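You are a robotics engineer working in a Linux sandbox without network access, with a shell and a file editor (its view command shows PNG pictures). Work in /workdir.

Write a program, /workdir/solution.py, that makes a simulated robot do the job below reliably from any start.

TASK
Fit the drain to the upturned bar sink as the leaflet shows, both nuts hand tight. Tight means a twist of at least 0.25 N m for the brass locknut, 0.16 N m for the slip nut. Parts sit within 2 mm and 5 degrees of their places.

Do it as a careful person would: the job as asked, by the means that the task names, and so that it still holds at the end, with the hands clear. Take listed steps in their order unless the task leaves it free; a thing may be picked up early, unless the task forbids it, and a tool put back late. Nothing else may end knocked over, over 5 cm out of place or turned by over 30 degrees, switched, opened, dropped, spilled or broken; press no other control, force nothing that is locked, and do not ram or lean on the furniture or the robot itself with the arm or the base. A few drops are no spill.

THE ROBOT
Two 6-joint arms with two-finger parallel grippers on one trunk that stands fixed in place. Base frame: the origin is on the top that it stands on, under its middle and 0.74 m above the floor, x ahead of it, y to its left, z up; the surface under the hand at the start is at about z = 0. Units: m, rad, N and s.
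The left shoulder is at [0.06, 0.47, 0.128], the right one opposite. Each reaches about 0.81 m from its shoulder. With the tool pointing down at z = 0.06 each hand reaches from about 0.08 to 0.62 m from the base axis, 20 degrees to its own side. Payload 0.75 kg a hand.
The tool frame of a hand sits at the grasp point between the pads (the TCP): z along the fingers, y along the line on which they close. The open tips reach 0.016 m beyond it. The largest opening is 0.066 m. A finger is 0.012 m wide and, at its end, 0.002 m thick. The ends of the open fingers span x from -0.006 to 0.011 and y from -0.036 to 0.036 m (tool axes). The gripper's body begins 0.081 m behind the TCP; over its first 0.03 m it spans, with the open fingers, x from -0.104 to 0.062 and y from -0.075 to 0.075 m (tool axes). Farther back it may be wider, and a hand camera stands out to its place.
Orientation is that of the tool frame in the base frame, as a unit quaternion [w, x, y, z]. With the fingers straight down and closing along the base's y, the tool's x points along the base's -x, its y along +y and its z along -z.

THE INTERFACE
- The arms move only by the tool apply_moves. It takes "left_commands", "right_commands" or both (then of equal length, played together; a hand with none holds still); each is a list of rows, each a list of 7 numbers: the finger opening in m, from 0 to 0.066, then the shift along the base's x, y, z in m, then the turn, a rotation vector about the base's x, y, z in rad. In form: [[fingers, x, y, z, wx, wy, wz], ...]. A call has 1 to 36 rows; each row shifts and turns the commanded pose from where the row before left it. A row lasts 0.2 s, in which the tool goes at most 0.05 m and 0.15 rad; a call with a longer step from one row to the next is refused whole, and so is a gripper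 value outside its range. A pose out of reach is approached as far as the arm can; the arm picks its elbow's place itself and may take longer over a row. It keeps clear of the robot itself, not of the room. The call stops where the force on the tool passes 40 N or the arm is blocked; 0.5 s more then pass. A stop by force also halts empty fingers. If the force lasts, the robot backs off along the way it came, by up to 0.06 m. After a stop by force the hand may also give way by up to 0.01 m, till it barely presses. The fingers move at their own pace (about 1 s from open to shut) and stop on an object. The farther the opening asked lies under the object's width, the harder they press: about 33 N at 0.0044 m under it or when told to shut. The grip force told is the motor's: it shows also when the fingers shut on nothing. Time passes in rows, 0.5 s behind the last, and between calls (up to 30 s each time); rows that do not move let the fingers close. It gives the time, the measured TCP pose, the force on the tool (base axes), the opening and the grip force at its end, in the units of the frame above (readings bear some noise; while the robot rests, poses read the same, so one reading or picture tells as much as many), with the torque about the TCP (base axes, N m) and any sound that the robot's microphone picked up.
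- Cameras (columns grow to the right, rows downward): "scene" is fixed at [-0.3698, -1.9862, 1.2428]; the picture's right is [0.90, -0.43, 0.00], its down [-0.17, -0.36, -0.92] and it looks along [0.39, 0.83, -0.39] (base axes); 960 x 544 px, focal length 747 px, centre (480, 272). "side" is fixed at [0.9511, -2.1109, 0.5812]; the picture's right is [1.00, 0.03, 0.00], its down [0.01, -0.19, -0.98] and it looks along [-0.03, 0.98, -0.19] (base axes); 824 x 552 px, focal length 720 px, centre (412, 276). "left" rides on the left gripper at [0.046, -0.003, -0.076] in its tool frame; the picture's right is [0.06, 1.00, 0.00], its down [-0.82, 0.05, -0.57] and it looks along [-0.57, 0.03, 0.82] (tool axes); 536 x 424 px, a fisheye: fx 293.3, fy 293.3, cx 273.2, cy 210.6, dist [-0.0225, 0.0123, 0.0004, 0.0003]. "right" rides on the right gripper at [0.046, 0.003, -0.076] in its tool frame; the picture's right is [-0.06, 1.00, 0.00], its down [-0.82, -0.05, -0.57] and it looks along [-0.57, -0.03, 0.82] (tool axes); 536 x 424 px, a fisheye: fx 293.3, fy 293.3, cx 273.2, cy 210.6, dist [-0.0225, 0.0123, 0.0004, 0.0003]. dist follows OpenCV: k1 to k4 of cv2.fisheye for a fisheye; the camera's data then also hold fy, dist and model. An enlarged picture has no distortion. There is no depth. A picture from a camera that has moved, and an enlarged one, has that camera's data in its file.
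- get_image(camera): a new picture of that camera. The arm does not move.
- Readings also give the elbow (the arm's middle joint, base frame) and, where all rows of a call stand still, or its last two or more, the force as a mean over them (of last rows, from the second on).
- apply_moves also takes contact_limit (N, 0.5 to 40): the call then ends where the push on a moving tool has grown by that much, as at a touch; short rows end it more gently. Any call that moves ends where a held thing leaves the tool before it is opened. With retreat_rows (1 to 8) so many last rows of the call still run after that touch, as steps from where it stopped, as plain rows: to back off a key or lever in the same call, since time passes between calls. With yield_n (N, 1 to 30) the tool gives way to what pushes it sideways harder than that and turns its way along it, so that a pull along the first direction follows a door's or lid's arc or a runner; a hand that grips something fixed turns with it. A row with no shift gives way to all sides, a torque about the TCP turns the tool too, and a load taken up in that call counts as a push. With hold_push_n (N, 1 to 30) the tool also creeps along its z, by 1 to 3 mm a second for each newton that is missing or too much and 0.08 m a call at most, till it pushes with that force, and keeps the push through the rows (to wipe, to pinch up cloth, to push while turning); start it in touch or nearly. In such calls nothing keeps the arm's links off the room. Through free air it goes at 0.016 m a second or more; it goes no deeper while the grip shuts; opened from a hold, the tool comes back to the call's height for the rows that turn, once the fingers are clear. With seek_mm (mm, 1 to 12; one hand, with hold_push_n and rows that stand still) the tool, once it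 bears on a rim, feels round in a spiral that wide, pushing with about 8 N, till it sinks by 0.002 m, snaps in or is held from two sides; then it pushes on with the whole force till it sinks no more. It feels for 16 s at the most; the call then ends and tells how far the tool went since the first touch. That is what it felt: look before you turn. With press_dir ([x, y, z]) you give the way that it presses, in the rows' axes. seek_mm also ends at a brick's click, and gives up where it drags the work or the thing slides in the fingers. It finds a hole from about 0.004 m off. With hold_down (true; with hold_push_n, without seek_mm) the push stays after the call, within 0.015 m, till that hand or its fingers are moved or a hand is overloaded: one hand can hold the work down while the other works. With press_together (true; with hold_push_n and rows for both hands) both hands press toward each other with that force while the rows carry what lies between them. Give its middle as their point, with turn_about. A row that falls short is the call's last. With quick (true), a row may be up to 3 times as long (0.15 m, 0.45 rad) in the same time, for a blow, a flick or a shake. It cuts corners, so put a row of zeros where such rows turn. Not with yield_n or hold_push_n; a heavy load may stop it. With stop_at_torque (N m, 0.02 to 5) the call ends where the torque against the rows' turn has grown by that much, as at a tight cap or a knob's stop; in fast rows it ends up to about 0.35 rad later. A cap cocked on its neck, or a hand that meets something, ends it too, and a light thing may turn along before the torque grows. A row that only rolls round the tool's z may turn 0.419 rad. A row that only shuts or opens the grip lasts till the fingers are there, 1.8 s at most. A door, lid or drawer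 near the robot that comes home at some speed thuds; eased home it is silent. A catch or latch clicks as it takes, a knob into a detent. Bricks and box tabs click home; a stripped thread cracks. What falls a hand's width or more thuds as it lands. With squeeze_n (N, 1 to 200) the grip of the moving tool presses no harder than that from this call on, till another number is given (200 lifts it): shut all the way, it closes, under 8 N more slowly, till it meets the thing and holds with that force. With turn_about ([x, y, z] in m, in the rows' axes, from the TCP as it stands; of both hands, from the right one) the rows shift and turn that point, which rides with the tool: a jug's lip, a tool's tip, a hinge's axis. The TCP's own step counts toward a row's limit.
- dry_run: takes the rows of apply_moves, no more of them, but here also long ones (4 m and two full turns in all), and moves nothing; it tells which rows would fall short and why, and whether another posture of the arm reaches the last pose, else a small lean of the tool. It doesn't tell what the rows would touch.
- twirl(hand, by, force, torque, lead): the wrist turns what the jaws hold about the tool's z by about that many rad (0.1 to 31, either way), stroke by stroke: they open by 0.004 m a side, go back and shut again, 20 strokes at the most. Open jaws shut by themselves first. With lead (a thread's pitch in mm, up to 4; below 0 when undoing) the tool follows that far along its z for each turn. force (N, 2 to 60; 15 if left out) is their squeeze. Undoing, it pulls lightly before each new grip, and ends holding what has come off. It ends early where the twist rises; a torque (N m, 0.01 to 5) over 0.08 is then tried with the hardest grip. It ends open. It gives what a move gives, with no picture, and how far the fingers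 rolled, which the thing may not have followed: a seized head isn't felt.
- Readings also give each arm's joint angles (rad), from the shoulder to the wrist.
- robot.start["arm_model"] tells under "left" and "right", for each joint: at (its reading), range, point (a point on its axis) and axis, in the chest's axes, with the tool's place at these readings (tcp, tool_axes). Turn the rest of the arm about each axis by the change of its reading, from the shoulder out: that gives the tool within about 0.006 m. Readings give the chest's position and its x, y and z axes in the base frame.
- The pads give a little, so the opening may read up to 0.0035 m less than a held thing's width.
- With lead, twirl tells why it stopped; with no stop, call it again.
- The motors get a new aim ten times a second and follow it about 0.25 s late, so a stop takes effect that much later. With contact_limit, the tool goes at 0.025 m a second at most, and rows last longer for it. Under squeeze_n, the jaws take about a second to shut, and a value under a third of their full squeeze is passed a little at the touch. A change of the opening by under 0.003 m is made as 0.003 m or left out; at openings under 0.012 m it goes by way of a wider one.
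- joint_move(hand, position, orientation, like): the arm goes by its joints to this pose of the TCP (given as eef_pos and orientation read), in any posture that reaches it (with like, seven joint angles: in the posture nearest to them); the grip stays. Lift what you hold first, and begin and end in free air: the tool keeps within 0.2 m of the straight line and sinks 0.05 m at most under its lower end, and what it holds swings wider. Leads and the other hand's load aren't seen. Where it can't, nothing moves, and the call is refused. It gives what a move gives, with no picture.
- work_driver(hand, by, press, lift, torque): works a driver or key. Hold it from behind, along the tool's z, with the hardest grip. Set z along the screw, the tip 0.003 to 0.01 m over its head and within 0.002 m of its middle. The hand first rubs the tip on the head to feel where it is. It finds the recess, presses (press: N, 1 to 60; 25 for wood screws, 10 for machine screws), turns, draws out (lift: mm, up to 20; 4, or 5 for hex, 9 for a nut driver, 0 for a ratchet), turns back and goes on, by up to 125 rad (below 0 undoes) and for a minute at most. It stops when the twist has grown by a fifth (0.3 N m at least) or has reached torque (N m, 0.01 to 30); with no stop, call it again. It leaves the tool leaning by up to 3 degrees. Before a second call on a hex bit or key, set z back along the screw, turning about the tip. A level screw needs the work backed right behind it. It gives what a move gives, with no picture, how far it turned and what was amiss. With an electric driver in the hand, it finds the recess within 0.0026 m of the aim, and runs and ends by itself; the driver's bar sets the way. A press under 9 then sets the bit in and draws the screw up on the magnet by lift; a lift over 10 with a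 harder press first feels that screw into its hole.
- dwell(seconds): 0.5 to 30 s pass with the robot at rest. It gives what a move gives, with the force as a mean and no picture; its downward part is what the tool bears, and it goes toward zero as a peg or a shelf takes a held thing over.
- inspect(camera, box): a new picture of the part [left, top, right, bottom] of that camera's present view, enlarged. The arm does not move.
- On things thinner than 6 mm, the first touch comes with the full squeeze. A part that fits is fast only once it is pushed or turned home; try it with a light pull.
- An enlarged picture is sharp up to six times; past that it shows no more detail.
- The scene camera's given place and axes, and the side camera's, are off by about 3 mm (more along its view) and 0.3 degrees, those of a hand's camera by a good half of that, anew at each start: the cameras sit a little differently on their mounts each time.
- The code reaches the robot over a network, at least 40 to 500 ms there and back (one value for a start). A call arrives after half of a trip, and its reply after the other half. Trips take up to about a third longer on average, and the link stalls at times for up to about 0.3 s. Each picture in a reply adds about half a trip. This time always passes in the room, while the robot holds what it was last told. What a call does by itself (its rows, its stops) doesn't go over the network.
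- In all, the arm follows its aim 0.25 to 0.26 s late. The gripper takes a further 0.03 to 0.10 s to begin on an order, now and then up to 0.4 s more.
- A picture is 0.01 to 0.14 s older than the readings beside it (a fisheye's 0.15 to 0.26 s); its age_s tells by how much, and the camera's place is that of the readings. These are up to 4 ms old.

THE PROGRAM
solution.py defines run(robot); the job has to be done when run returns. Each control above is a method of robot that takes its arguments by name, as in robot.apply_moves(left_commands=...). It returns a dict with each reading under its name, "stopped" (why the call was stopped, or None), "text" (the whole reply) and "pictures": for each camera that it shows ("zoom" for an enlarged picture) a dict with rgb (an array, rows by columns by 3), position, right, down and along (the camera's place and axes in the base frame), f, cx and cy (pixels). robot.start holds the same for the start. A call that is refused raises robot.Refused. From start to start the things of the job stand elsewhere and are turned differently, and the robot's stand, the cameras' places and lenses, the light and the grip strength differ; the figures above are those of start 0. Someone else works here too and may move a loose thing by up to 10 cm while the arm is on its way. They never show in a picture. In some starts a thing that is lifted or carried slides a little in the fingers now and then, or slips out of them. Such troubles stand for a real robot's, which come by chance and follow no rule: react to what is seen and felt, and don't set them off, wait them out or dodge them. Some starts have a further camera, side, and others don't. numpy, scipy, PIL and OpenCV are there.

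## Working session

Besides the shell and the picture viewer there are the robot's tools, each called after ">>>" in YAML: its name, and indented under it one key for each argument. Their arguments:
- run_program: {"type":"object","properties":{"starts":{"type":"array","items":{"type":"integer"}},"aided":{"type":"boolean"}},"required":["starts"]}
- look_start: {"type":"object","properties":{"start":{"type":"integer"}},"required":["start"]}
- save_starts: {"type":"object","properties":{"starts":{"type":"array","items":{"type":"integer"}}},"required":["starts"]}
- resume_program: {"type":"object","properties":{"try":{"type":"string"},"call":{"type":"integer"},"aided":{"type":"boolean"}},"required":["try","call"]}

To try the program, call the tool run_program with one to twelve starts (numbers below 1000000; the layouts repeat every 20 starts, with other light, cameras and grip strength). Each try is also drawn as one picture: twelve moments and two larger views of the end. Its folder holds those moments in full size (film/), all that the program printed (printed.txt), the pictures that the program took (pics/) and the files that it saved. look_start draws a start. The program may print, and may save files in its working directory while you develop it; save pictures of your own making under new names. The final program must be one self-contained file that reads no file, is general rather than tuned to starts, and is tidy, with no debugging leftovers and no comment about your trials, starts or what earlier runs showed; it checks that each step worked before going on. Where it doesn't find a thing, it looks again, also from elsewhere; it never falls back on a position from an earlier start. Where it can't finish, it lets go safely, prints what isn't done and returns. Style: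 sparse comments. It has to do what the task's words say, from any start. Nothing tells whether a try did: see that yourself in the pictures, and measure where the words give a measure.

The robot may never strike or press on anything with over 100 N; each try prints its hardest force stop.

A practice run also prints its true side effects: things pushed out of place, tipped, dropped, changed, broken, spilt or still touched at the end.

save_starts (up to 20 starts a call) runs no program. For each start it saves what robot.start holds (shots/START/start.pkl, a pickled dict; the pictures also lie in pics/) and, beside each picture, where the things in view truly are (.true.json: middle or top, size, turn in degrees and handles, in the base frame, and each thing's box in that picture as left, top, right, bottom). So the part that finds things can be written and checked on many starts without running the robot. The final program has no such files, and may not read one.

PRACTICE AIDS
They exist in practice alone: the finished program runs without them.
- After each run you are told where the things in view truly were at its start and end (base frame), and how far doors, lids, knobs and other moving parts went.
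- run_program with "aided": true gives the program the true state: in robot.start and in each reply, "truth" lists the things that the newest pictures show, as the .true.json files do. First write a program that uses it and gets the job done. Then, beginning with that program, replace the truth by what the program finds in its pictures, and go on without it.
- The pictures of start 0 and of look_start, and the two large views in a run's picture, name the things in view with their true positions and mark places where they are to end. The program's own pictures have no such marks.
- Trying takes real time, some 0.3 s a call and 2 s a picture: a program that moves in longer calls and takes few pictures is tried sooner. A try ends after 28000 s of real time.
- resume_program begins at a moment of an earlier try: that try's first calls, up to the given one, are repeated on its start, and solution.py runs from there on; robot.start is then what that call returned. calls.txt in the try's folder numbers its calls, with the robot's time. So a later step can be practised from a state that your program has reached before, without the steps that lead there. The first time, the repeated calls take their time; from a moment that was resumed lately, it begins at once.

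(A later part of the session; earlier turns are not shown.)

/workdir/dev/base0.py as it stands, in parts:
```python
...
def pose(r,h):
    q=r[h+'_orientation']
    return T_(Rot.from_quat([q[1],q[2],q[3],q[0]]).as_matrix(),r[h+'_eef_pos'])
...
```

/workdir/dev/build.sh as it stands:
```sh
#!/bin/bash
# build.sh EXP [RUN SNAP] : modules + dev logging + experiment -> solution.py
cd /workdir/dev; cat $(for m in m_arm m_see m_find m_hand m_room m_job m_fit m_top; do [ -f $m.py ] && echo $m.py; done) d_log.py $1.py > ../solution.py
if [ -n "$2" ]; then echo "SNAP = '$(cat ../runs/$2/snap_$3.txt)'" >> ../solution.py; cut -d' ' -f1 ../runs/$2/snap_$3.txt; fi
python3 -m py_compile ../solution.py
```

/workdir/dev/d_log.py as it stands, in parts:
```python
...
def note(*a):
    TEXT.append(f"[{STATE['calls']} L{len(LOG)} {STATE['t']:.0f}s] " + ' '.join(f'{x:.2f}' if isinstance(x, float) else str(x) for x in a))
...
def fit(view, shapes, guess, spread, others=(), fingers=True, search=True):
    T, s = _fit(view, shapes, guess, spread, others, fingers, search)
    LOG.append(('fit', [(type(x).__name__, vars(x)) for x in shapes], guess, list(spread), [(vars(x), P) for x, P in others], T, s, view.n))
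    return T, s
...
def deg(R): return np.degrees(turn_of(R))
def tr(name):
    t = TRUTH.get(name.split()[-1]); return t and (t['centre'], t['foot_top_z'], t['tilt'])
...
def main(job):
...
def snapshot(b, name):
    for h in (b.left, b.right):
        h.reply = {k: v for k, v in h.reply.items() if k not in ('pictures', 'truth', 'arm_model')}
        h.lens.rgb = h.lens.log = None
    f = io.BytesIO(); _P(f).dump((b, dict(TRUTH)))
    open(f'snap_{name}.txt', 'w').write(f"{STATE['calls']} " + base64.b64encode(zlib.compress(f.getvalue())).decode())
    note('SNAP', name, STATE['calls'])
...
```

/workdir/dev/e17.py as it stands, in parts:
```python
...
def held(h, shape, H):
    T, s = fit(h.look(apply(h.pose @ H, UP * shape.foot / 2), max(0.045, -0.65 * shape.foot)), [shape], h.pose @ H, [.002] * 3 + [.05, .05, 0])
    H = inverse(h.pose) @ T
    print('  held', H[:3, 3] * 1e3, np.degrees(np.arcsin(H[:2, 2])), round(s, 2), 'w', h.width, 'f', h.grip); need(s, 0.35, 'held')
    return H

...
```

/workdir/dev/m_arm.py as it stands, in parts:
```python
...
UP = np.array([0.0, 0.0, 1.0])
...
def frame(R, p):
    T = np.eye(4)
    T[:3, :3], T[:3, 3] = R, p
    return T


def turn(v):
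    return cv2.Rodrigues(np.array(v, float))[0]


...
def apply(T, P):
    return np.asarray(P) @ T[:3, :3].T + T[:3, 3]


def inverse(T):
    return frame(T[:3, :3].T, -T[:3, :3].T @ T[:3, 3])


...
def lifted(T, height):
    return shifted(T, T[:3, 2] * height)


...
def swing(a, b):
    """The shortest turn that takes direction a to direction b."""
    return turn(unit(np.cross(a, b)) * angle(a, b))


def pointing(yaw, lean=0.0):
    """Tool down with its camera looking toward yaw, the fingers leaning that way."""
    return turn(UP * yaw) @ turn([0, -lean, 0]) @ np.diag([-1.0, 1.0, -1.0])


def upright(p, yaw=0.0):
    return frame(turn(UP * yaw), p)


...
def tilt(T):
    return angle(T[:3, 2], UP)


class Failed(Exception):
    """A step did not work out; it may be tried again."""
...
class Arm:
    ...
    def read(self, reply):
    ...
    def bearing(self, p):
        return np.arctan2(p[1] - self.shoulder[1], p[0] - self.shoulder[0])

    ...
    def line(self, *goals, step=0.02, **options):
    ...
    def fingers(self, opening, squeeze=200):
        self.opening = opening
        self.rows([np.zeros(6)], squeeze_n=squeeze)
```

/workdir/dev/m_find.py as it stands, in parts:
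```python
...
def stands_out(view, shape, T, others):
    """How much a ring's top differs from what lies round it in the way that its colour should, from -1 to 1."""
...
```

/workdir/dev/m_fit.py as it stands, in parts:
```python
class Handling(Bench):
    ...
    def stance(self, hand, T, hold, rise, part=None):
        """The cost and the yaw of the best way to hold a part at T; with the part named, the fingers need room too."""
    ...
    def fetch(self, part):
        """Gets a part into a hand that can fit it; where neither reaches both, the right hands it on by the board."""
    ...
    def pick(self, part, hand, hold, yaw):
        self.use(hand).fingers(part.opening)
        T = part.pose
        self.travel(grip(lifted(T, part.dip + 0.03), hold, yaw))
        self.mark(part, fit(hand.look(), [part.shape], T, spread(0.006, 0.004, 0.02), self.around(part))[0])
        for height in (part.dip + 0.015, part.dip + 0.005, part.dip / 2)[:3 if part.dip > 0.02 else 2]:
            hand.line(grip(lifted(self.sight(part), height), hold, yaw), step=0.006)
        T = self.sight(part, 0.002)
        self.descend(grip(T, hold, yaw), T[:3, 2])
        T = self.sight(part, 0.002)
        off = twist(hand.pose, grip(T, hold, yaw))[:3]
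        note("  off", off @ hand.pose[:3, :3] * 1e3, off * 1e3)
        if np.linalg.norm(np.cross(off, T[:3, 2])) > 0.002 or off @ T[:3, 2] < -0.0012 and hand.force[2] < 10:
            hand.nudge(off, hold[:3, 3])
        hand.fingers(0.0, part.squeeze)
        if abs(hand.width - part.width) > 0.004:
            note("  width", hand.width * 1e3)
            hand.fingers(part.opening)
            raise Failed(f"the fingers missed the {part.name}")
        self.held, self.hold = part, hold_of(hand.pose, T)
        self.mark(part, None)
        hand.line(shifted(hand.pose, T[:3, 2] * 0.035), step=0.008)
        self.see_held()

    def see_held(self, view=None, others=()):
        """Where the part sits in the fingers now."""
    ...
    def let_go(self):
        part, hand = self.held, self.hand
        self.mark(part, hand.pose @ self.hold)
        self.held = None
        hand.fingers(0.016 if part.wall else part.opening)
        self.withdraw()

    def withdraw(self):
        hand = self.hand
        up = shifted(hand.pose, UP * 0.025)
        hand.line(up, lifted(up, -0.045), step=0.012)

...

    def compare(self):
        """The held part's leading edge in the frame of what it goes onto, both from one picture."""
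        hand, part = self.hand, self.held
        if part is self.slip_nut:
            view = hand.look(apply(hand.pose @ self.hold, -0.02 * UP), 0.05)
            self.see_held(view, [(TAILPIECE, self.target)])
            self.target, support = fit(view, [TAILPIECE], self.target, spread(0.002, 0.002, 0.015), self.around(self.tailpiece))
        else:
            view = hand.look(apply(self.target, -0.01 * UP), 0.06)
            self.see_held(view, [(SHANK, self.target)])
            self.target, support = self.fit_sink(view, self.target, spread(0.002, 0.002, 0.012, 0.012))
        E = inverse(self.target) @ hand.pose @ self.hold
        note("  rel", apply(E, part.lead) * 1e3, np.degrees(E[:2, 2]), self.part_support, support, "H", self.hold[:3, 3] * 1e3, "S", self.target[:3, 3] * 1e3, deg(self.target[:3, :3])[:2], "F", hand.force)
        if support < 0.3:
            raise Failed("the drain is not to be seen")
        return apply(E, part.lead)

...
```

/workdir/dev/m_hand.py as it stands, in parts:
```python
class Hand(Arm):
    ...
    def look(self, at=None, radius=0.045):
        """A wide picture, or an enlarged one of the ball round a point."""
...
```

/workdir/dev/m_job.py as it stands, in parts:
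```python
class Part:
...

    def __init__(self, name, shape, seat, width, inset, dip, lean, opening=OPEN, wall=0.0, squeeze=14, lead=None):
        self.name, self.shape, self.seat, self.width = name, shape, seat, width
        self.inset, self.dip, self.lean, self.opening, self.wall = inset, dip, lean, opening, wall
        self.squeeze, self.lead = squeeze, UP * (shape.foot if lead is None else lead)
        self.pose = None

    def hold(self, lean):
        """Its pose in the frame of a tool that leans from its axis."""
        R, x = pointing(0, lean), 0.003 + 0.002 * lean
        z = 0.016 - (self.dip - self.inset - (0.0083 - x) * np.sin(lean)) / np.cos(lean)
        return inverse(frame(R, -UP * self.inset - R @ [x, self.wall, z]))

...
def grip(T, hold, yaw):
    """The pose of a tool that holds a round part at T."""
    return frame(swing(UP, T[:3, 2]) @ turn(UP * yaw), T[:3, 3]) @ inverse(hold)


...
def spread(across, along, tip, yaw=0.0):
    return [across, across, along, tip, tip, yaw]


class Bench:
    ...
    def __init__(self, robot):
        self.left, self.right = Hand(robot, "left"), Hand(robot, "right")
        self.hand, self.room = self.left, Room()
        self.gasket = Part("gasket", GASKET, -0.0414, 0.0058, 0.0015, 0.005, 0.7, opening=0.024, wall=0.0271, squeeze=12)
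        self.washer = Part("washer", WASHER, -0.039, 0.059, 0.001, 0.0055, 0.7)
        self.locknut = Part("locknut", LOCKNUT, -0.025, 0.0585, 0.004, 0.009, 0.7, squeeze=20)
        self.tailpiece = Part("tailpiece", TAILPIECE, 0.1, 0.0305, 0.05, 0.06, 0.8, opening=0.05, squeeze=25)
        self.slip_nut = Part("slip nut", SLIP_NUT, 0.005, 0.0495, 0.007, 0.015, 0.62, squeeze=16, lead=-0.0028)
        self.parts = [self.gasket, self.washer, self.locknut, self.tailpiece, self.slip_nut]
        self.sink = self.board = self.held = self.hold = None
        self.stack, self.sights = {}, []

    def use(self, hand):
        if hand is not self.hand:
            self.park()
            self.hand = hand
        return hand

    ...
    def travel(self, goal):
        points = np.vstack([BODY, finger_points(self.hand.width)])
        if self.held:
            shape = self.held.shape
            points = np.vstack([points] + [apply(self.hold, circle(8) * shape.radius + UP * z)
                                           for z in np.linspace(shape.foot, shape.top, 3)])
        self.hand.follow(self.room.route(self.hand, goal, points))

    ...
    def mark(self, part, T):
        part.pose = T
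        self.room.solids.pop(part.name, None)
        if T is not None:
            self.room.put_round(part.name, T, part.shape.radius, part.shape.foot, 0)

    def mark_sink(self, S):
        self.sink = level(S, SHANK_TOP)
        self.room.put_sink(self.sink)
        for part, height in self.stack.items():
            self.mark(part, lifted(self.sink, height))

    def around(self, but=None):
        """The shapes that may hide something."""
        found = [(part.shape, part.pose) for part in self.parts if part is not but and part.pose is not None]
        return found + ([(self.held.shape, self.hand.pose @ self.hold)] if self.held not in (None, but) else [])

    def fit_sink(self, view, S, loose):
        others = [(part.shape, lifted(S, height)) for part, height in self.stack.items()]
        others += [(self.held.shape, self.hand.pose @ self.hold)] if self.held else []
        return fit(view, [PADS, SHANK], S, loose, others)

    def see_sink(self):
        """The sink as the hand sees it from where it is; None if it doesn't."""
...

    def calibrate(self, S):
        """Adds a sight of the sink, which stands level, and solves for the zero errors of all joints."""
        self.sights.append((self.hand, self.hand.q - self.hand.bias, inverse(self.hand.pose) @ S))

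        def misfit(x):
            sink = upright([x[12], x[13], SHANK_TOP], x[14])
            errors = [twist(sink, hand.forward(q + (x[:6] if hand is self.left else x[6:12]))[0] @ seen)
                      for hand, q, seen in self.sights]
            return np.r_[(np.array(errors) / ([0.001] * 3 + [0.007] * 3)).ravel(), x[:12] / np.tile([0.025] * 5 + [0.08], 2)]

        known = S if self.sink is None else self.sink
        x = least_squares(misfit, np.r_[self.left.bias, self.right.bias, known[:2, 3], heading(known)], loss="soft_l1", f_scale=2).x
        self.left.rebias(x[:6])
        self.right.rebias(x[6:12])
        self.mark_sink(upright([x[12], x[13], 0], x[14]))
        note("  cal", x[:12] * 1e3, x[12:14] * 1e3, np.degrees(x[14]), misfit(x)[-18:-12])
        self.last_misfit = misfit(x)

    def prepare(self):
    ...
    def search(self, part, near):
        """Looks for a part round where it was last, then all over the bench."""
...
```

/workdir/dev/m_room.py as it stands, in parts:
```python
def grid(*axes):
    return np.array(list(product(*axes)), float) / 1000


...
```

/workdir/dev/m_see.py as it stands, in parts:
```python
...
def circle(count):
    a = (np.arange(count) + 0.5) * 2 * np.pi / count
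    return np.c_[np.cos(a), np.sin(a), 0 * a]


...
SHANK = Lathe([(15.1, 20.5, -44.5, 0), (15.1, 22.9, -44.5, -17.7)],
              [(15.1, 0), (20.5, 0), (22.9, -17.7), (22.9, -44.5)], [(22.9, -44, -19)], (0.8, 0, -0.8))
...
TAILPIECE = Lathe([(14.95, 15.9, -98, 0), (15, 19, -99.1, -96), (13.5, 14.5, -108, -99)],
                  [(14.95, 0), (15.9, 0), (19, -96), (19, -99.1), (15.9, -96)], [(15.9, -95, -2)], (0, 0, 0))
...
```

```bash
cd /workdir/dev; python3 - <<'EOF'
s=open('m_fit.py').read()
a=s.index('    def compare(self):')
s=s[:a]+'''    def lead(self):
        """The point that goes first, in the tool's frame."""
        return apply(self.hold, self.held.lead) if self.held else 0.016 * UP

    def compare(self):
        """The leading point in the frame of what it goes onto, both from one picture."""
        hand = self.hand
        if self.held is self.slip_nut:
            view = hand.look(apply(hand.pose @ self.hold, -0.02 * UP), 0.05)
            self.see_held(view, [(TAILPIECE, self.target)])
            self.target, support = fit(view, [TAILPIECE], self.target, spread(0.002, 0.002, 0.015), self.around(self.tailpiece))
        else:
            view = hand.look(apply(self.target, -0.01 * UP), 0.06 if self.held else 0.075)
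            if self.held:
                self.see_held(view, [(SHANK, self.target)])
            self.target, support = self.fit_sink(view, self.target, spread(0.002, 0.0012, 0.01, 0.012))
        E = inverse(self.target) @ hand.pose
        note("  rel", apply(E, self.lead()) * 1e3, np.degrees((E @ self.hold if self.held else E)[:2, 2]), self.part_support if self.held else '', support, "H", self.lead() * 1e3, "S", self.target[:3, 3] * 1e3, deg(self.target[:3, :3])[:2], "F", hand.force)
        if support < 0.3:
            raise Failed("the drain is not to be seen")
        return apply(E, self.lead())

    def nudge(self, by):
        self.hand.nudge(self.target[:3, :3] @ by, self.lead())
        return self.compare()

    def lower(self, aim, tolerance, play=0.0025):
        """Guides the leading point down to a place in the target's frame; it sinks only while it is near that line."""
        at, stuck = self.compare(), 0
        for _ in range(20):
            off = aim - at
            aside = np.hypot(*off[:2])
            if aside < tolerance and off[2] > -0.0012:
                return at
            if aside > 0.015 or stuck == 3:
                break
            off[2] = np.clip(0.8 * off[2], -0.006, 0) if aside < play else 0
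            last, at = at, self.nudge(off * min(1, 0.007 / np.linalg.norm(off)))
            if off[2] < -0.0025:
                stuck = stuck + 1 if at[2] > last[2] - 0.0007 else 0
        raise Failed(f"the {self.hand.name} hand does not get down to its place")

    def insert(self, lead_in, depth):
        """Into a close fit: the part is tipped, its low edge goes in first, and that draws the rest to the middle."""
        for _ in range(5):
            at = self.lower(0.0022 * lead_in + 0.003 * UP, 0.0008, 0.002)
            at = self.nudge(-0.0008 * lead_in - 0.0015 * UP - at)
            for _ in range(8):
                if at[2] < 0.001 - depth:
                    break
                last, at = at, self.nudge(np.r_[-0.5 * at[:2], max(-0.003 if at[2] > -0.004 else -0.005, -depth - at[2])])
                if at[2] > last[2] - 0.0005:
                    break
            note("  IN?", at * 1e3)
            if at[2] < -0.004:
                return
            self.nudge(0.0022 * lead_in + 0.007 * UP - at)
        raise Failed(f"the {self.held.name} does not go in")

    def put(self, part):
        hand, goal = self.hand, self.goal(part)
        cost, yaw = self.stance(hand, goal, self.hold, 0.04)
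        if cost > 2:
            raise Failed(f"the {part.name} sits badly in the fingers")
        side = turn(UP * yaw)[:, 1]
        tipped = turn(np.cross(UP, side) * part.tip)

        def over(target, height):
            R = tipped @ target[:3, :3]
            return grip(frame(R, apply(target, UP * height) - R @ part.lead), self.hold, yaw)

        self.travel(over(lifted(goal, part.lead[2]), 0.04))
        self.see_held()
        if part is self.slip_nut:
            self.target = fit(hand.look(), [TAILPIECE], self.tailpiece.pose, spread(0.004, 0.003, 0.03), self.around(self.tailpiece))[0]
        else:
            self.target = self.find_sink()
        self.compare()
        hand.line(over(self.target, 0.028 if part is self.slip_nut else 0.02), step=0.004)
        snapshot(self, part.name[:4] + "_over")
        if part is self.gasket:
            tips = apply(inverse(self.hold), grid((-2.3, 8.3), [0], [16]))[:, 2].min()
            self.lower(UP * max(0.002, 0.004 + part.shape.foot - tips), 0.0008)
        elif part.tip:
            self.insert(self.target[:3, :3].T @ side * (1 if part is self.slip_nut else -1), 0.014 if part is self.slip_nut else 0.007)
        else:
            self.lower(-0.013 * UP, 0.0007)
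        snapshot(self, part.name[:4] + "_down")
        self.let_go()
'''
s=s.replace('''        if np.linalg.norm(np.cross(off, T[:3, 2])) > 0.002 or off @ T[:3, 2] < -0.0012 and hand.force[2] < 10:
            hand.nudge(off, hold[:3, 3])
''','''        down = off @ T[:3, 2] < -0.0015 and hand.force[2] < 10
        if down or np.linalg.norm(np.cross(off, T[:3, 2])) > 0.002:
            hand.nudge(off if down else off - T[:3, 2] * (off @ T[:3, 2]), hold[:3, 3])
''')
open('m_fit.py','w').write(s)
s=open('m_job.py').read()
s=s.replace("squeeze=14, lead=None):","squeeze=14, lead=None, tip=0.0):")
s=s.replace("self.squeeze, self.lead = squeeze,","self.squeeze, self.tip, self.lead = squeeze, tip,")
s=s.replace("0.0058, 0.0015, 0.005, 0.7,","0.0058, 0.0015, 0.0065, 0.7,").replace("0.059, 0.001, 0.0055, 0.7)","0.059, 0.001, 0.008, 0.7)").replace("0.0585, 0.004, 0.009, 0.7","0.0585, 0.004, 0.01, 0.7")
s=s.replace("opening=0.05, squeeze=25)","opening=0.05, squeeze=25, tip=0.11)").replace("squeeze=16, lead=-0.0028)","squeeze=20, lead=-0.0028, tip=0.12)")
s=s.replace('''    def calibrate(self, S):''','''    def find_sink(self):
        S = self.see_sink()
        if S is None:
            raise Failed("the sink is not to be seen")
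        self.mark_sink(S)
        return S

    def calibrate(self, S):''')
open('m_job.py','w').write(s)
EOF
cat > m_top.py <<'EOF'


class Job(Handling):
    def on_drain(self, part):
        """How a part sits on the drain, in the sink's frame; None if it isn't there."""
        S = self.target = self.find_sink()
        guesses = [upright(UP * height) for height in part.rests]
        if part.shape.radius > 0.028:
            guesses += [frame(turn(way), UP * (-0.026 - part.shape.foot / 2)) for way in circle(6) * 0.35]
        view = self.hand.look(apply(S, UP * (part.rests[0] + part.shape.foot / 2)), max(0.055, -0.65 * part.shape.foot))
        S = self.fit_sink(view, S, spread(0.001, 0.001, 0.005, 0.005))[0]
        others = [(SHANK, S)] + [(other.shape, lifted(S, height)) for other, height in self.stack.items()]
        best = (0.0, None)
        for guess in guesses:
            T, support = fit(view, [part.shape], S @ guess, spread(0.001, 0.003, 0.1 if tilt(guess) else 0.03), others)
            note("    on?", part.name, (inverse(S) @ T)[:3, 3] * 1e3, np.degrees((inverse(S) @ T)[:2, 2]), support, stands_out(view, part.shape, T, others))
            if support > best[0]:
                best = (support, inverse(S) @ T)
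        note("  on drain", part.name, best[0], best[1][:3, 3] * 1e3, np.degrees(best[1][:2, 2]), tr(part.name))
        return best[1] if best[0] > 0.4 else None

    def come_over(self, yaw, opening):
        """The left hand upright over the drain, its fingers on either side."""
        hand = self.use(self.left)
        hand.fingers(opening)
        self.travel(frame(pointing(yaw), apply(self.sink, 0.045 * UP)))
        S = self.target = self.find_sink()
        hand.line(frame(swing(UP, S[:3, 2]) @ pointing(yaw), apply(S, 0.028 * UP)), step=0.004)

    def unhang(self, E):
        """Presses on the high side of a ring that has caught on the shank."""
        low, facing = self.sink[:3, :3] @ E[:3, 2], self.left.bearing(self.sink[:3, 3])
        self.come_over(facing + (np.arctan2(low[1], low[0]) - facing) % np.pi - np.pi / 2, 0.053)
        try:
            self.lower(-0.028 * UP, 0.002)
        finally:
            self.withdraw()
EOF
python3 - <<'EOF'
s=open('/workdir/dev/m_job.py').read()
s=s.replace('''        self.parts = [self.gasket,''','''        self.gasket.rests, self.washer.rests, self.locknut.rests = (-0.0414, -0.015), (-0.039, -0.016), (-0.017, -0.006)
        self.tailpiece.rests, self.slip_nut.rests = (0.1,), (0.016,)
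        self.parts = [self.gasket,''')
open('/workdir/dev/m_job.py','w').write(s)
EOF
cat > e25.py <<'EOF'


def job(robot):
    b = Job(robot); b.prepare(); snapshot(b, 'prep')
    for part in b.parts:
        if part.pose is None: b.search(part, b.board[:3, 3])
        for k in range(4):
            try:
                if b.held is None:
                    if part.pose is None: b.search(part, near)
                    near = part.pose[:3, 3]
                    b.fetch(part)
                b.put(part); break
            except Failed as e:
                note('FAILED', e); print('FAILED', e)
                if b.hand.width < part.width * .4: b.held = None
                b.withdraw()
        else: return
        b.mark(part, None)
        for k in range(3):
            snapshot(b, part.name[:4] + f'_put{k}')
            E = b.on_drain(part)
            if E is None or tilt(E) < 0.1 or part.shape.radius < .028: break
            try: b.unhang(E)
            except Failed as e: note('FAILED', e)
        b.stack[part] = part.rests[0]; b.mark_sink(b.sink)
        snapshot(b, part.name[:4] + '_done')
        note('DONE', part.name, tr(part.name), tr('sink')); print('DONE', part.name, tr(part.name))
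run = main(job)
EOF
./build.sh e25
```

```text
(no output)
```

>>> run_program:
  starts: [8,0,4]
  aided: true

```text
start 8: the program ran to its end; ended at 493 s after 404 calls; force stops 0; side effects: none; picture: runs/039_start8/film.png
truly, at the start (base frame, m): drain gasket middle [0.17, -0.113, 0.023], turned -92.0 degrees; friction washer middle [0.166, -0.209, 0.022], turned -92.0 degrees; flanged tailpiece middle [0.341, -0.169, 0.058], turned -92.0 degrees; brass locknut middle [0.37, -0.261, 0.015], turned -15.0 degrees; slip nut middle [0.37, -0.095, 0.022], turned 117.0 degrees; sink drain leaflet middle [0.522, -0.2, 0.133], turned -90.0 degrees; drain parts board middle [0.251, -0.165, 0.01], turned -92.0 degrees
truly, at the end (base frame, m): drain gasket middle [0.252, 0.09, 0.116], turned -60.0 degrees; friction washer middle [0.256, 0.088, 0.128], turned -28.0 degrees; flanged tailpiece middle [0.252, 0.09, 0.197], turned -61.0 degrees; brass locknut middle [0.253, 0.087, 0.136], turned 57.0 degrees; slip nut middle [0.252, 0.09, 0.158], turned 160.0 degrees; upturned bar sink middle [0.252, 0.09, 0.076], turned -90.0 degrees; drain parts board middle [0.251, -0.165, 0.01], turned -93.0 degrees; sink drain leaflet middle [0.522, -0.2, 0.133], turned -90.0 degrees
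DONE gasket ([0.251, 0.091, 0.122], [0.103, 0.141], 23)
DONE washer ([0.256, 0.088, 0.13], [0.127, 0.133], 2)
DONE locknut ([0.252, 0.086, 0.138], [0.13, 0.146], 2)
DONE tailpiece ([0.251, 0.09, 0.197], [0.143, 0.252], 1)
DONE slip nut ([0.252, 0.09, 0.158], [0.148, 0.167], 0)
real 524 cpu 27 pictures 207

start 0: the program ran to its end; ended at 273 s after 298 calls; force stops 0; side effects: none; picture: runs/039_start0/film.png
truly, at the start (base frame, m): drain gasket middle [0.285, -0.182, 0.023], turned -87.0 degrees; friction washer middle [0.289, -0.278, 0.022], turned -87.0 degrees; flanged tailpiece middle [0.46, -0.223, 0.058], turned -87.0 degrees; brass locknut middle [0.4, -0.145, 0.019], turned 95.0 degrees; slip nut middle [0.434, -0.305, 0.022], turned -133.0 degrees; drain parts board middle [0.37, -0.227, 0.01], turned -87.0 degrees; sink drain leaflet middle [0.628, -0.242, 0.133], turned -90.0 degrees
truly, at the end (base frame, m): drain gasket middle [0.352, 0.04, 0.108], turned -45.0 degrees; friction washer middle [0.352, 0.039, 0.112], turned -33.0 degrees; flanged tailpiece middle [0.352, 0.04, 0.197], turned -59.0 degrees; brass locknut middle [0.352, 0.04, 0.127], turned 136.0 degrees; slip nut middle [0.352, 0.04, 0.158], turned -66.0 degrees; upturned bar sink middle [0.352, 0.04, 0.076], turned -90.0 degrees; drain parts board middle [0.369, -0.227, 0.01], turned -87.0 degrees; sink drain leaflet middle [0.628, -0.242, 0.133], turned -90.0 degrees
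DONE gasket ([0.352, 0.04, 0.108], [0.105, 0.11], 0)
DONE washer ([0.352, 0.039, 0.112], [0.11, 0.113], 0)
DONE locknut ([0.352, 0.04, 0.127], [0.121, 0.134], 0)
DONE tailpiece ([0.351, 0.04, 0.197], [0.143, 0.251], 0)
DONE slip nut ([0.352, 0.04, 0.158], [0.148, 0.167], 0)
real 344 cpu 22 pictures 156

start 4: the program ran to its end; ended at 270 s after 259 calls; force stops 0; side effects: none; picture: runs/039_start4/film.png
truly, at the start (base frame, m): drain gasket middle [0.172, -0.156, 0.023], turned -92.0 degrees; friction washer middle [0.169, -0.252, 0.022], turned -92.0 degrees; flanged tailpiece middle [0.344, -0.21, 0.058], turned -92.0 degrees; brass locknut middle [0.25, -0.193, 0.019], turned -102.0 degrees; slip nut middle [0.325, -0.282, 0.022], turned -61.0 degrees; drain parts board middle [0.254, -0.207, 0.01], turned -92.0 degrees; sink drain leaflet middle [0.505, -0.14, 0.133], turned -91.0 degrees
truly, at the end (base frame, m): drain gasket middle [0.252, 0.039, 0.108], turned -138.0 degrees; friction washer middle [0.252, 0.039, 0.112], turned -37.0 degrees; flanged tailpiece middle [0.252, 0.04, 0.197], turned -63.0 degrees; brass locknut middle [0.252, 0.04, 0.127], turned -63.0 degrees; slip nut middle [0.252, 0.04, 0.158], turned -1.0 degrees; upturned bar sink middle [0.252, 0.04, 0.076], turned -90.0 degrees; sink drain leaflet middle [0.505, -0.14, 0.133], turned -91.0 degrees; drain parts board middle [0.253, -0.208, 0.01], turned -92.0 degrees
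DONE gasket ([0.252, 0.039, 0.108], [0.105, 0.11], 0)
DONE washer ([0.252, 0.039, 0.112], [0.11, 0.113], 0)
DONE locknut ([0.252, 0.04, 0.127], [0.121, 0.134], 0)
DONE tailpiece ([0.252, 0.04, 0.197], [0.143, 0.251], 0)
DONE slip nut ([0.252, 0.04, 0.158], [0.148, 0.167], 0)
real 318 cpu 18 pictures 134
```

```bash
cd /workdir/runs; sed -n '/plan gasket/,$p' 039_start0/trace.txt | grep -v "on?" | sed 's/  */ /g; s/array//g' | cut -c1-175
```

```text
[53 L178 52s] plan gasket 0.45 right 22.92 17.33
[57 L186 59s] sight 0.83 [ 287.2 -182.1 23.9] 0.15 err (([ 2.2, -0.1, -0.6]), 0) F [ 4.9 6.5 -0.7]
[59 L190 61s] sight 0.79 [ 287.8 -182.1 24.1] 0.04 err (([ 2.8, -0.1, -0.4]), 0) F [1.2 0. 4.3]
[61 L194 62s] sight 0.70 [ 287.3 -182.1 23.7] 0.14 err (([ 2.3, -0.1, -0.9]), 0) F [1.3 1.8 2.7]
[65 L198 67s] down [-0.6 -0.3 -2.8] [-4. -1.3 17. ]
[66 L201 67s] sight 0.71 [ 287.8 -181.8 23.7] 0.20 err (([ 2.8, 0.2, -0.9]), 0) F [-4. -1.3 17. ]
[66 L201 67s] off [ 1.3 -0.2 2.2] [-0.3 -0.2 -2.5]
[69 L206 71s] held 0.67 [ 4.5 26.4 13.4] [-23. -0.2] 4.20
[71 L210 76s] held 0.73 [ 4.5 26.4 13.5] [-22.7 0.1] 4.20
[73 L216 76s] sink 0.85 [353.5 39.6 149.6] [ 0.3 -0. 0.2]
[74 L220 76s] rel [ 1.6 0.6 40.5] [-0.8 -0. ] 0.63 0.68 H [ 5.7 26.4 16.4] S [353.5 39.4 149.3] [0.3 0. ] F [ -8.4 -13.4 -5.4]
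[75 L221 79s] SNAP gask_over 75
[76 L225 79s] rel [ 2.6 2.4 21.3] [-0.1 -0.7] 0.69 0.74 H [ 5.7 26.4 16.4] S [353.7 39.5 149.6] [ 0.2 -0.1] F [ 8.8 13.2 4.7]
[78 L230 80s] rel [ 0.3 -0.9 19.1] [ 0.5 -0.2] 0.74 0.78 H [ 5.7 26.4 16.5] S [353.1 39.6 149.9] [-0.1 -0. ] F [6.1 9.6 2.1]
[80 L235 82s] rel [-0.8 -0.8 13.8] [ 0.7 -0.2] 0.74 0.84 H [ 5.7 26.4 16.6] S [353.7 39.4 149.5] [-0. 0.] F [ 6.4 10.5 2.8]
[82 L240 84s] rel [0.2 0.7 9.1] [ 0.2 -0.7] 0.76 0.79 H [ 5.6 26.4 16.6] S [353.6 39.5 149.6] [-0.1 0.1] F [ 7.7 12.1 3. ]
[84 L245 85s] rel [-0.1 0.1 3. ] [ 0.4 -0. ] 0.77 0.77 H [ 5.7 26.4 16.5] S [354. 39.1 149.5] [ 0. -0.1] F [5. 6.9 0.2]
[84 L245 85s] SNAP gask_down 84
[86 L247 88s] SNAP gask_put0 86
[88 L253 88s] sink 0.80 [353.4 39.4 149.9] [0.2 0.1 0.2]
[89 L264 88s] on drain gasket 0.80 [ 1. 2. -43.8] [-0.1 0.2] ([0.352, 0.04, 0.108], [0.105, 0.11], 0)
[89 L264 88s] SNAP gask_done 89
[89 L264 88s] DONE gasket ([0.352, 0.04, 0.108], [0.105, 0.11], 0) ([0.352, 0.04, 0.076], [0.0, 0.151], 0)
[89 L264 88s] plan washer 0.60 right 22.92 5.25
[93 L272 95s] sight 0.88 [ 291.8 -279.6 22.1] 0.14 err (([ 1.8, -0.6, -0.7]), 0) F [ 4.3 6.7 -0.9]
[95 L276 97s] sight 0.86 [ 292. -278.7 22.3] 0.13 err (([ 2. , 0.3, -0.5]), 0) F [1.1 0.9 4.8]
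[97 L280 99s] sight 0.79 [ 292.3 -278.6 22.2] 0.35 err (([ 2.3, 0.4, -0.5]), 0) F [1.2 0.5 5.4]
[101 L284 104s] down [ 0.4 -0.1 0.3] [-1.1 -3.2 1.6]
[102 L287 104s] sight 0.75 [ 292.4 -278.5 22.3] 0.52 err (([ 2.4, 0.5, -0.5]), 0) F [-1.1 -3.2 1.6]
[102 L287 104s] off [-0.6 0. -0.3] [0.4 0. 0.5]
[105 L292 107s] held 0.77 [ 1.5 -0.1 8.4] [-22.6 -0.4] 59.20
[107 L296 112s] held 0.72 [ 1.6 -0.1 8.4] [-22.6 -0.4] 59.20
[109 L302 112s] sink 0.82 [353.1 40. 149.4] [ 0.3 -0.1 0.2]
[110 L306 112s] rel [ 4.6 3. 38.1] [-0.3 -0.4] 0.72 0.70 H [ 2.2 -0.1 9.8] S [353.2 39.7 149.2] [ 0.3 -0.1] F [ -7.4 -12.3 -4.2]
[111 L307 114s] SNAP wash_over 111
[112 L311 114s] rel [ 1.6 -1.5 17.8] [ 0.1 -0.3] 0.77 0.70 H [ 2.1 -0.1 9.8] S [352.2 38.5 148.9] [-0.4 0. ] F [ 1.2 2. -3.9]
[114 L316 116s] rel [-1. 0.6 14.6] [ 0.4 -0.9] 0.76 0.69 H [ 2.1 -0.1 9.8] S [353.3 40. 149.4] [-0. 0.1] F [ 7.7 12.6 2.7]
[116 L321 118s] rel [ 0.1 -0.3 10.3] [ 0. -0.6] 0.78 0.74 H [ 2.1 -0.1 9.8] S [353.3 40. 149.3] [0. 0.1] F [ 6.7 10.6 3.2]
[118 L326 119s] rel [ 0.2 -0.1 6.3] [ 0.1 -0.6] 0.84 0.78 H [ 2.1 -0.1 9.8] S [353. 39.9 149.2] [0. 0.1] F [ 7.2 11.3 3.2]
[120 L331 121s] rel [-0.3 -0.2 0.7] [-0. -0.7] 0.80 0.72 H [ 2.1 -0.1 9.8] S [353.4 39.8 149.1] [-0. 0.2] F [ 7. 10.9 2.8]
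[122 L336 123s] rel [-0.2 0.5 -5. ] [-0.5 -1.4] 0.75 0.78 H [ 2. -0.1 9.8] S [353.3 40.2 149.1] [-0.1 0.2] F [4.3 8.2 1.7]
[124 L341 125s] rel [ 0.3 0.5 -11.7] [-0.3 -1. ] 0.72 0.75 H [ 2.1 -0.1 9.7] S [353.3 39.5 148.5] [ 0.2 -0.1] F [ 7. 11.5 2.2]
[126 L346 126s] rel [ 0.1 0.2 -12.8] [-0.2 -1. ] 0.67 0.75 H [ 2.1 -0.1 9.8] S [353.3 39.5 149.3] [ 0.3 -0.1] F [ 5.8 10.7 1.7]
[126 L346 126s] SNAP wash_down 126
[128 L348 129s] SNAP wash_put0 128
[130 L354 129s] sink 0.81 [353. 39.8 150. ] [ 0.2 -0. 0.1]
[131 L365 129s] on drain washer 0.73 [ -0. 0.2 -38.8] [ 0.3 -0.2] ([0.352, 0.039, 0.112], [0.11, 0.113], 0)
[131 L365 129s] SNAP wash_done 131
[131 L365 129s] DONE washer ([0.352, 0.039, 0.112], [0.11, 0.113], 0) ([0.352, 0.04, 0.076], [0.0, 0.151], 0)
[131 L365 129s] plan locknut 0.61 right 22.92 20.72
[135 L378 134s] sight 0.70 [ 402.1 -145.7 22.8] 0.33 err (([ 2. , -0.6, -2.1]), 0) F [1.3 1.1 4.9]
[137 L382 136s] sight 0.74 [ 402.3 -145.4 23.8] 0.18 err (([ 2.3, -0.4, -1.1]), 0) F [0.9 0.9 3.6]
[139 L386 137s] sight 0.76 [ 402.7 -145.9 23.8] 0.14 err (([ 2.7, -0.8, -1.1]), 0) F [1.1 1. 3.6]
[143 L390 142s] down [-1. 0.6 0.8] [1.7 1.9 2.8]
[144 L393 142s] sight 0.75 [ 402.5 -145.7 23.9] 0.28 err (([ 2.5, -0.7, -1. ]), 0) F [1.7 1.9 2.8]
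[144 L393 142s] off [ 0.4 1.4 -1.1] [-1.3 1. 0.8]
[147 L398 145s] held 0.74 [ 2.9 -0.1 5.9] [-22.3 -0.1] 57.10
[149 L402 149s] held 0.77 [ 2.7 -0.2 5.8] [-22.9 -0.2] 57.10
[151 L408 149s] sink 0.85 [353.1 39.7 149.6] [ 0.3 -0.2 0.2]
[152 L412 149s] rel [-0.1 1.6 45.2] [0.4 0.2] 0.75 0.74 H [ 7.4 -0.1 16.7] S [353.4 39.8 149.6] [ 0.4 -0.1] F [ -8.7 -13.6 -7.8]
[153 L413 151s] SNAP lock_over 153
[154 L417 151s] rel [ 0.7 0.5 16.1] [-0. 0.2] 0.81 0.74 H [ 7.4 -0.1 16.6] S [353. 40. 149.6] [-0. -0.] F [ 9.1 15.5 3.4]
[156 L422 153s] rel [-0.4 0.1 13.5] [-0. 0.1] 0.79 0.76 H [ 7.3 -0.1 16.6] S [353.4 40. 149.6] [0. 0.1] F [ 6.5 11.3 1.8]
[158 L427 155s] rel [-0.4 0.4 8.2] [-0. -0.1] 0.79 0.81 H [ 7.3 -0.1 16.7] S [353.2 40. 149.4] [0. 0.1] F [ 6.9 13.6 2.3]
[160 L432 156s] rel [ 0.1 -0.3 5.2] [-0.6 -0.4] 0.80 0.84 H [ 7.3 -0.1 16.9] S [353.1 39.9 149.4] [-0. 0.1] F [ 7.4 11.9 2.5]
[162 L437 158s] rel [-0.1 -0.3 -0.2] [-0.7 -0.5] 0.79 0.81 H [ 7.3 -0.1 16.9] S [353.5 39.9 149.2] [-0.1 0.2] F [ 6.6 12. 2.5]
[164 L442 160s] rel [ 0. -0.2 -5.6] [-0.6 -0.5] 0.75 0.77 H [ 7.3 -0.1 16.9] S [353.2 40.1 149.2] [-0.1 0.1] F [ 6.9 12. 2.7]
[166 L447 162s] rel [ 0.2 0.4 -12. ] [-0.6 0.3] 0.76 0.83 H [ 6.8 0.1 17.3] S [353.5 39.8 149.3] [-0.1 0.2] F [ 7.6 11. 2. ]
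[166 L447 162s] SNAP lock_down 166
[168 L449 165s] SNAP lock_put0 168
[170 L455 165s] sink 0.73 [353.2 39.9 150. ] [0.1 0.1 0.1]
[171 L466 165s] on drain locknut 0.89 [ 0.3 0.6 -17.4] [ 0.1 -0.1] ([0.352, 0.04, 0.127], [0.121, 0.134], 0)
[171 L466 165s] SNAP lock_done 171
[171 L466 165s] DONE locknut ([0.352, 0.04, 0.127], [0.121, 0.134], 0) ([0.352, 0.04, 0.076], [0.0, 0.151], 0)
[171 L466 165s] plan tailpiece 0.50 right 28.65 31.66
[175 L474 169s] sight 0.73 [ 463.8 -222.6 110.6] 0.19 err (([ 3.7, 0.6, -1.4]), 0) F [2.6 1.6 3.3]
[177 L478 171s] sight 0.66 [ 463.7 -222.9 110.9] 0.21 err (([ 3.5, 0.1, -1.1]), 0) F [0.7 1.3 4. ]
[179 L482 172s] sight 0.67 [ 463.7 -223.1 110.4] 0.41 err (([ 3.3, -0.2, -1.6]), 0) F [-1.6 -1.5 0.2]
[181 L486 175s] sight 0.64 [ 463.6 -221.7 110.6] 0.41 err (([ 3.3, 1.2, -1.4]), 0) F [ 2.1 -0.4 4.6]
[187 L492 182s] down [-0.3 0.1 0.9] [ 1.8 -0.3 4.2]
[188 L495 182s] sight 0.68 [ 465.3 -222.2 111.4] 0.35 err (([ 5.1, 0.6, -0.6]), 0) F [ 1.8 -0.3 4.2]
[188 L495 182s] off [-1.6 -0.8 -1. ] [ 1.2 -0.2 1.6]
[191 L500 186s] held 0.80 [-21.6 -0.3 -39.2] [-28.4 -0.2] 31.10
[193 L504 189s] held 0.83 [-22. -0.3 -38.9] [-28.7 -0.2] 31.10
[195 L510 189s] sink 0.79 [352.7 39.5 151.4] [-0.1 -0.2 0.1]
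[196 L514 189s] rel [-1.1 5.1 43.3] [-5.5 2. ] 0.79 0.77 H [29.7 -0. 56.7] S [352.6 39.7 150.9] [-0.1 -0.2] F [ -7.3 -14.2 -9.2]
[197 L515 192s] SNAP tail_over 197
[198 L519 192s] rel [ 1.5 -0.3 17.3] [-5.7 3.4] 0.79 0.69 H [29.7 0. 56.8] S [353.2 38.8 149.7] [0.1 0.1] F [ 1.6 3.4 -2.3]
[200 L524 193s] rel [ 2.3 -1. 11.4] [-5.4 3.3] 0.78 0.68 H [29.6 0. 56.9] S [352.8 40. 149.8] [ 0.2 -0.2] F [ 8.7 15.2 4.9]
[202 L529 195s] rel [ 2. -3.2 9.6] [-5.3 3.5] 0.81 0.69 H [29.6 0. 56.9] S [352.7 39.9 149.8] [ 0.2 -0.2] F [ 5. 10.3 3.7]
[204 L534 196s] rel [ 1.8 -2.8 9.9] [-5.2 3.4] 0.81 0.67 H [29.6 0. 56.9] S [352.7 40. 149.8] [ 0.1 -0.2] F [ 1.4 3.4 -1.5]
[206 L539 198s] rel [2.3 0.4 1.7] [-5.7 3. ] 0.85 0.77 H [29.6 0. 56.9] S [353.3 39.8 149.5] [ 0.2 -0. ] F [ 6.9 15.3 4.2]
[208 L544 199s] rel [ 1.3 -0.4 0.5] [-5.4 3.2] 0.83 0.82 H [29.6 0. 56.9] S [352.1 38.9 149.2] [0. 0.2] F [ 2.8 5.7 -1.8]
[210 L549 200s] rel [ 0.7 -2. 0.3] [-5.3 3.5] 0.84 0.72 H [29.6 -0. 56.9] S [353.2 39.8 149.7] [0.2 0. ] F [ 4.3 10.3 2. ]
[212 L554 201s] rel [ 3.6 -3.5 0.9] [-5.7 3.6] 0.83 0.74 H [29.6 0. 57. ] S [352.8 40. 149.7] [ 0.1 -0.2] F [-2.7 -3.8 -5.6]
[214 L559 203s] rel [1.9 0.5 1.3] [-5.6 2.9] 0.85 0.78 H [29.6 0. 57. ] S [353.2 39.7 149.7] [0.3 0. ] F [5. 8.8 1.2]
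[216 L564 204s] rel [ 0.9 -2.4 0.5] [-5.3 3.5] 0.85 0.80 H [29.6 0. 56.9] S [353.1 39.2 149.5] [0.1 0. ] F [-2. -2.7 -5.2]
[218 L569 205s] rel [ 3.3 -0.8 2.6] [-5.6 2.9] 0.83 0.72 H [29.6 0. 56.9] S [352.8 40. 149.9] [ 0.1 -0.2] F [2.7 5.4 0.9]
[220 L574 206s] rel [0.8 0.1 1.1] [-5.3 2.9] 0.81 0.76 H [29.6 0. 57. ] S [353. 40. 149.6] [ 0.3 -0. ] F [ 6. 12.6 3.4]
[222 L579 207s] rel [ 1.2 -1.3 -0.3] [-5.4 3.2] 0.85 0.78 H [29.6 0. 56.9] S [353.3 39.8 149.8] [ 0.2 -0. ] F [ 5.2 11.8 2.5]
[224 L584 209s] rel [-0.6 0. -0.2] [-5.2 2.9] 0.81 0.77 H [29.6 -0. 56.9] S [353.2 39.8 149.5] [0.3 0.2] F [2.3 6.1 0.1]
[226 L589 210s] rel [ 0.8 0.3 -0.2] [-5.4 2.8] 0.84 0.77 H [29.6 0. 56.9] S [353.2 39.7 149.4] [0.3 0.1] F [ 6.6 11.5 3.7]
[226 L589 210s] IN? [ 0.8 0.3 -0.2]
[228 L594 212s] rel [ 0.8 -2. 3.7] [-5.4 3.2] 0.83 0.73 H [29.6 0. 56.9] S [353.1 39.8 150. ] [ 0.2 -0. ] F [-2.2 -2.9 -6.2]
[229 L598 212s] rel [ 0.7 -2. 3.8] [-5.4 3.2] 0.78 0.76 H [29.6 0. 56.9] S [353.1 39.7 150. ] [0.3 0. ] F [-2.2 -2.9 -6.2]
[231 L603 213s] rel [ 1.6 -1.8 4.9] [-5.7 3.1] 0.80 0.75 H [29.6 0. 56.9] S [353.1 39.8 149.8] [0.3 0.1] F [-1.3 -5.4 -3.7]
[233 L608 214s] rel [3.7 0.4 6.4] [-6.1 2.6] 0.83 0.69 H [29.6 0. 56.9] S [353. 39.6 149.8] [0.2 0. ] F [-0.2 -0.6 -2.3]
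[235 L613 215s] rel [ 0.7 -0.4 5. ] [-5.5 2.8] 0.78 0.69 H [29.6 0. 56.9] S [353.3 39.8 149.6] [0.3 0.1] F [1.2 5.2 0.1]
[237 L618 217s] rel [ 2. -1.3 5.1] [-5.7 3. ] 0.80 0.73 H [29.6 0. 56.9] S [353.4 39.5 149.6] [ 0.2 -0. ] F [5. 8.2 2.9]
[239 L623 218s] rel [ 2.4 -1.6 2.5] [-5.6 3. ] 0.81 0.77 H [29.6 0. 56.9] S [352.9 39.9 149.7] [ 0.2 -0.1] F [5.2 8.8 3.6]
[241 L628 219s] rel [ 0.8 0.2 -5.3] [-5.5 2.6] 0.85 0.77 H [29.2 -0. 57.1] S [353.2 39.8 149.8] [0.2 0. ] F [ 6.9 12.1 3.2]
[243 L633 221s] rel [ 0.6 0.3 -6.6] [-5.7 2.4] 0.82 0.77 H [29. 0. 57.2] S [353.5 39.8 149.7] [0.3 0.1] F [ 7.7 13.3 4.8]
[243 L633 221s] IN? [ 0.6 0.3 -6.6]
[243 L633 221s] SNAP tail_down 243
[245 L635 224s] SNAP tail_put0 245
[247 L641 224s] sink 0.49 [353.7 39.8 150.4] [0.2 0.7 0.5]
[248 L645 224s] on drain tailpiece 0.73 [-1.5 1.2 99.5] [-0.5 0.4] ([0.351, 0.04, 0.197], [0.143, 0.251], 0)
[248 L645 224s] SNAP tail_done 248
[248 L645 224s] DONE tailpiece ([0.351, 0.04, 0.197], [0.143, 0.251], 0) ([0.352, 0.04, 0.076], [0.0, 0.151], 0)
[248 L645 224s] plan slip nut 0.65 right 34.38 -10.57
[252 L653 232s] sight 0.77 [ 435.4 -306.8 30.5] 0.39 err (([ 3.3, -1.7, -0.6]), 0) F [1.3 0.4 3.7]
[254 L657 234s] sight 0.78 [ 435. -306.7 30.5] 0.39 err (([ 2.9, -1.7, -0.7]), 0) F [1.9 0.8 3.2]
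[256 L661 235s] sight 0.72 [ 435.1 -306.7 30.3] 0.36 err (([ 3. , -1.7, -0.8]), 0) F [0.1 2.2 3.9]
[261 L666 241s] down [-0.2 -0.1 0.4] [ 0.6 -0.1 1.2]
[262 L669 241s] sight 0.67 [ 434.9 -306.5 29.7] 0.48 err (([ 3. , -1.6, -1.5]), 0) F [ 0.6 -0.1 1.2]
[262 L669 241s] off [ 0.2 0.1 -0.2] [-0.3 0.1 0.1]
[265 L674 245s] held 0.59 [-1.6 -0.2 2.6] [-34.2 -0. ] 50.20
[267 L678 251s] held 0.61 [-1.6 -0.2 2.5] [-34.2 -0.1] 50.20
[269 L685 251s] rel [ 4.2 -0. 41.6] [-6.2 2.5] 0.64 0.78 H [-0. -0.2 4.8] S [353.1 40.5 249.5] [-0.3 0.3] F [ -7.5 -12.9 -7.4]
[270 L686 253s] SNAP slip_over 270
[271 L690 253s] rel [ 1.9 1.6 27.8] [-6.6 3.9] 0.61 0.81 H [ 0.1 -0.1 4.8] S [353.1 40.3 250.3] [ 0.1 -0. ] F [ 7.9 14.3 6.9]
[273 L695 254s] rel [-3. 0.8 28.2] [-4.9 4.1] 0.63 0.78 H [ 0. -0.1 4.8] S [352.8 40.1 250.1] [0. 0.1] F [ 0.9 0.3 -3.8]
[275 L700 256s] rel [-2.1 1.8 27.9] [-5.6 3.3] 0.62 0.82 H [ 0. -0.1 5. ] S [353. 40.3 250.1] [0.1 0. ] F [4.8 9.1 4.2]
[277 L705 258s] rel [-1.6 1.4 21.2] [-5.1 4.5] 0.69 0.79 H [-0. -0.2 4.9] S [353.1 40. 249.9] [ 0.1 -0. ] F [ 7.4 11.5 5.2]
[279 L710 259s] rel [-1.9 1.3 15. ] [-4.9 4.8] 0.70 0.77 H [-0. -0.2 4.8] S [353.1 40.4 249.7] [ 0.1 -0. ] F [ 6.6 12.2 6. ]
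[281 L715 261s] rel [-2.4 0.9 7.4] [-4.7 5.1] 0.71 0.74 H [-0. -0.2 4.8] S [353.1 40.4 249.8] [-0.2 0.1] F [ 6. 12. 5.7]
[283 L720 262s] rel [-1.9 0.3 7.1] [-4.9 5.2] 0.72 0.75 H [-0.1 -0.2 4.8] S [353.3 40.6 249.9] [-0.2 0.2] F [4.2 7.6 2.9]
[285 L725 264s] rel [-1.7 0.9 2.3] [-4.9 5.3] 0.66 0.78 H [-0.1 -0.2 4.9] S [353.5 40.8 250. ] [-0.2 0.2] F [ 6.2 10.6 4.6]
[287 L730 265s] rel [-1.5 0.2 -0.9] [-5.3 5.3] 0.77 0.82 H [ 0. -0.2 4.7] S [353.6 40.6 249.8] [-0.5 0.3] F [2.3 6. 0.8]
[289 L735 267s] rel [-0.4 -0.4 -5.8] [-5.7 5.1] 0.67 0.72 H [-0.1 -0.3 5.3] S [353.7 40.6 248.5] [-0.4 0.2] F [ 5.4 12.2 5.6]
[291 L740 268s] rel [ 0.7 0. -10.7] [-6.1 5.1] 0.60 0.73 H [-0.1 -0.2 5.3] S [353.5 40.7 249.3] [-0.3 0.3] F [ 6. 12.4 5.6]
[293 L745 270s] rel [ 0.6 -0.6 -13.7] [-6.3 5.9] 0.62 0.77 H [-0.1 -0.2 5.3] S [353.5 40. 250. ] [-0. 0.4] F [3.8 6.9 1.9]
[293 L745 270s] IN? [ 0.6 -0.6 -13.7]
[293 L745 270s] SNAP slip_down 293
[295 L747 273s] SNAP slip_put0 295
[297 L753 273s] sink 0.57 [347.1 39.5 148.9] [ 1.2 -3.5 -2. ]
[298 L757 273s] on drain slip nut 0.19 [ 1.4 -2.6 12.3] [ 1.3 -0.6] ([0.352, 0.04, 0.158], [0.148, 0.167], 0)
[298 L757 273s] SNAP slip_done 298
[298 L757 273s] DONE slip nut ([0.352, 0.04, 0.158], [0.148, 0.167], 0) ([0.352, 0.04, 0.076], [0.0, 0.151], 0)
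```

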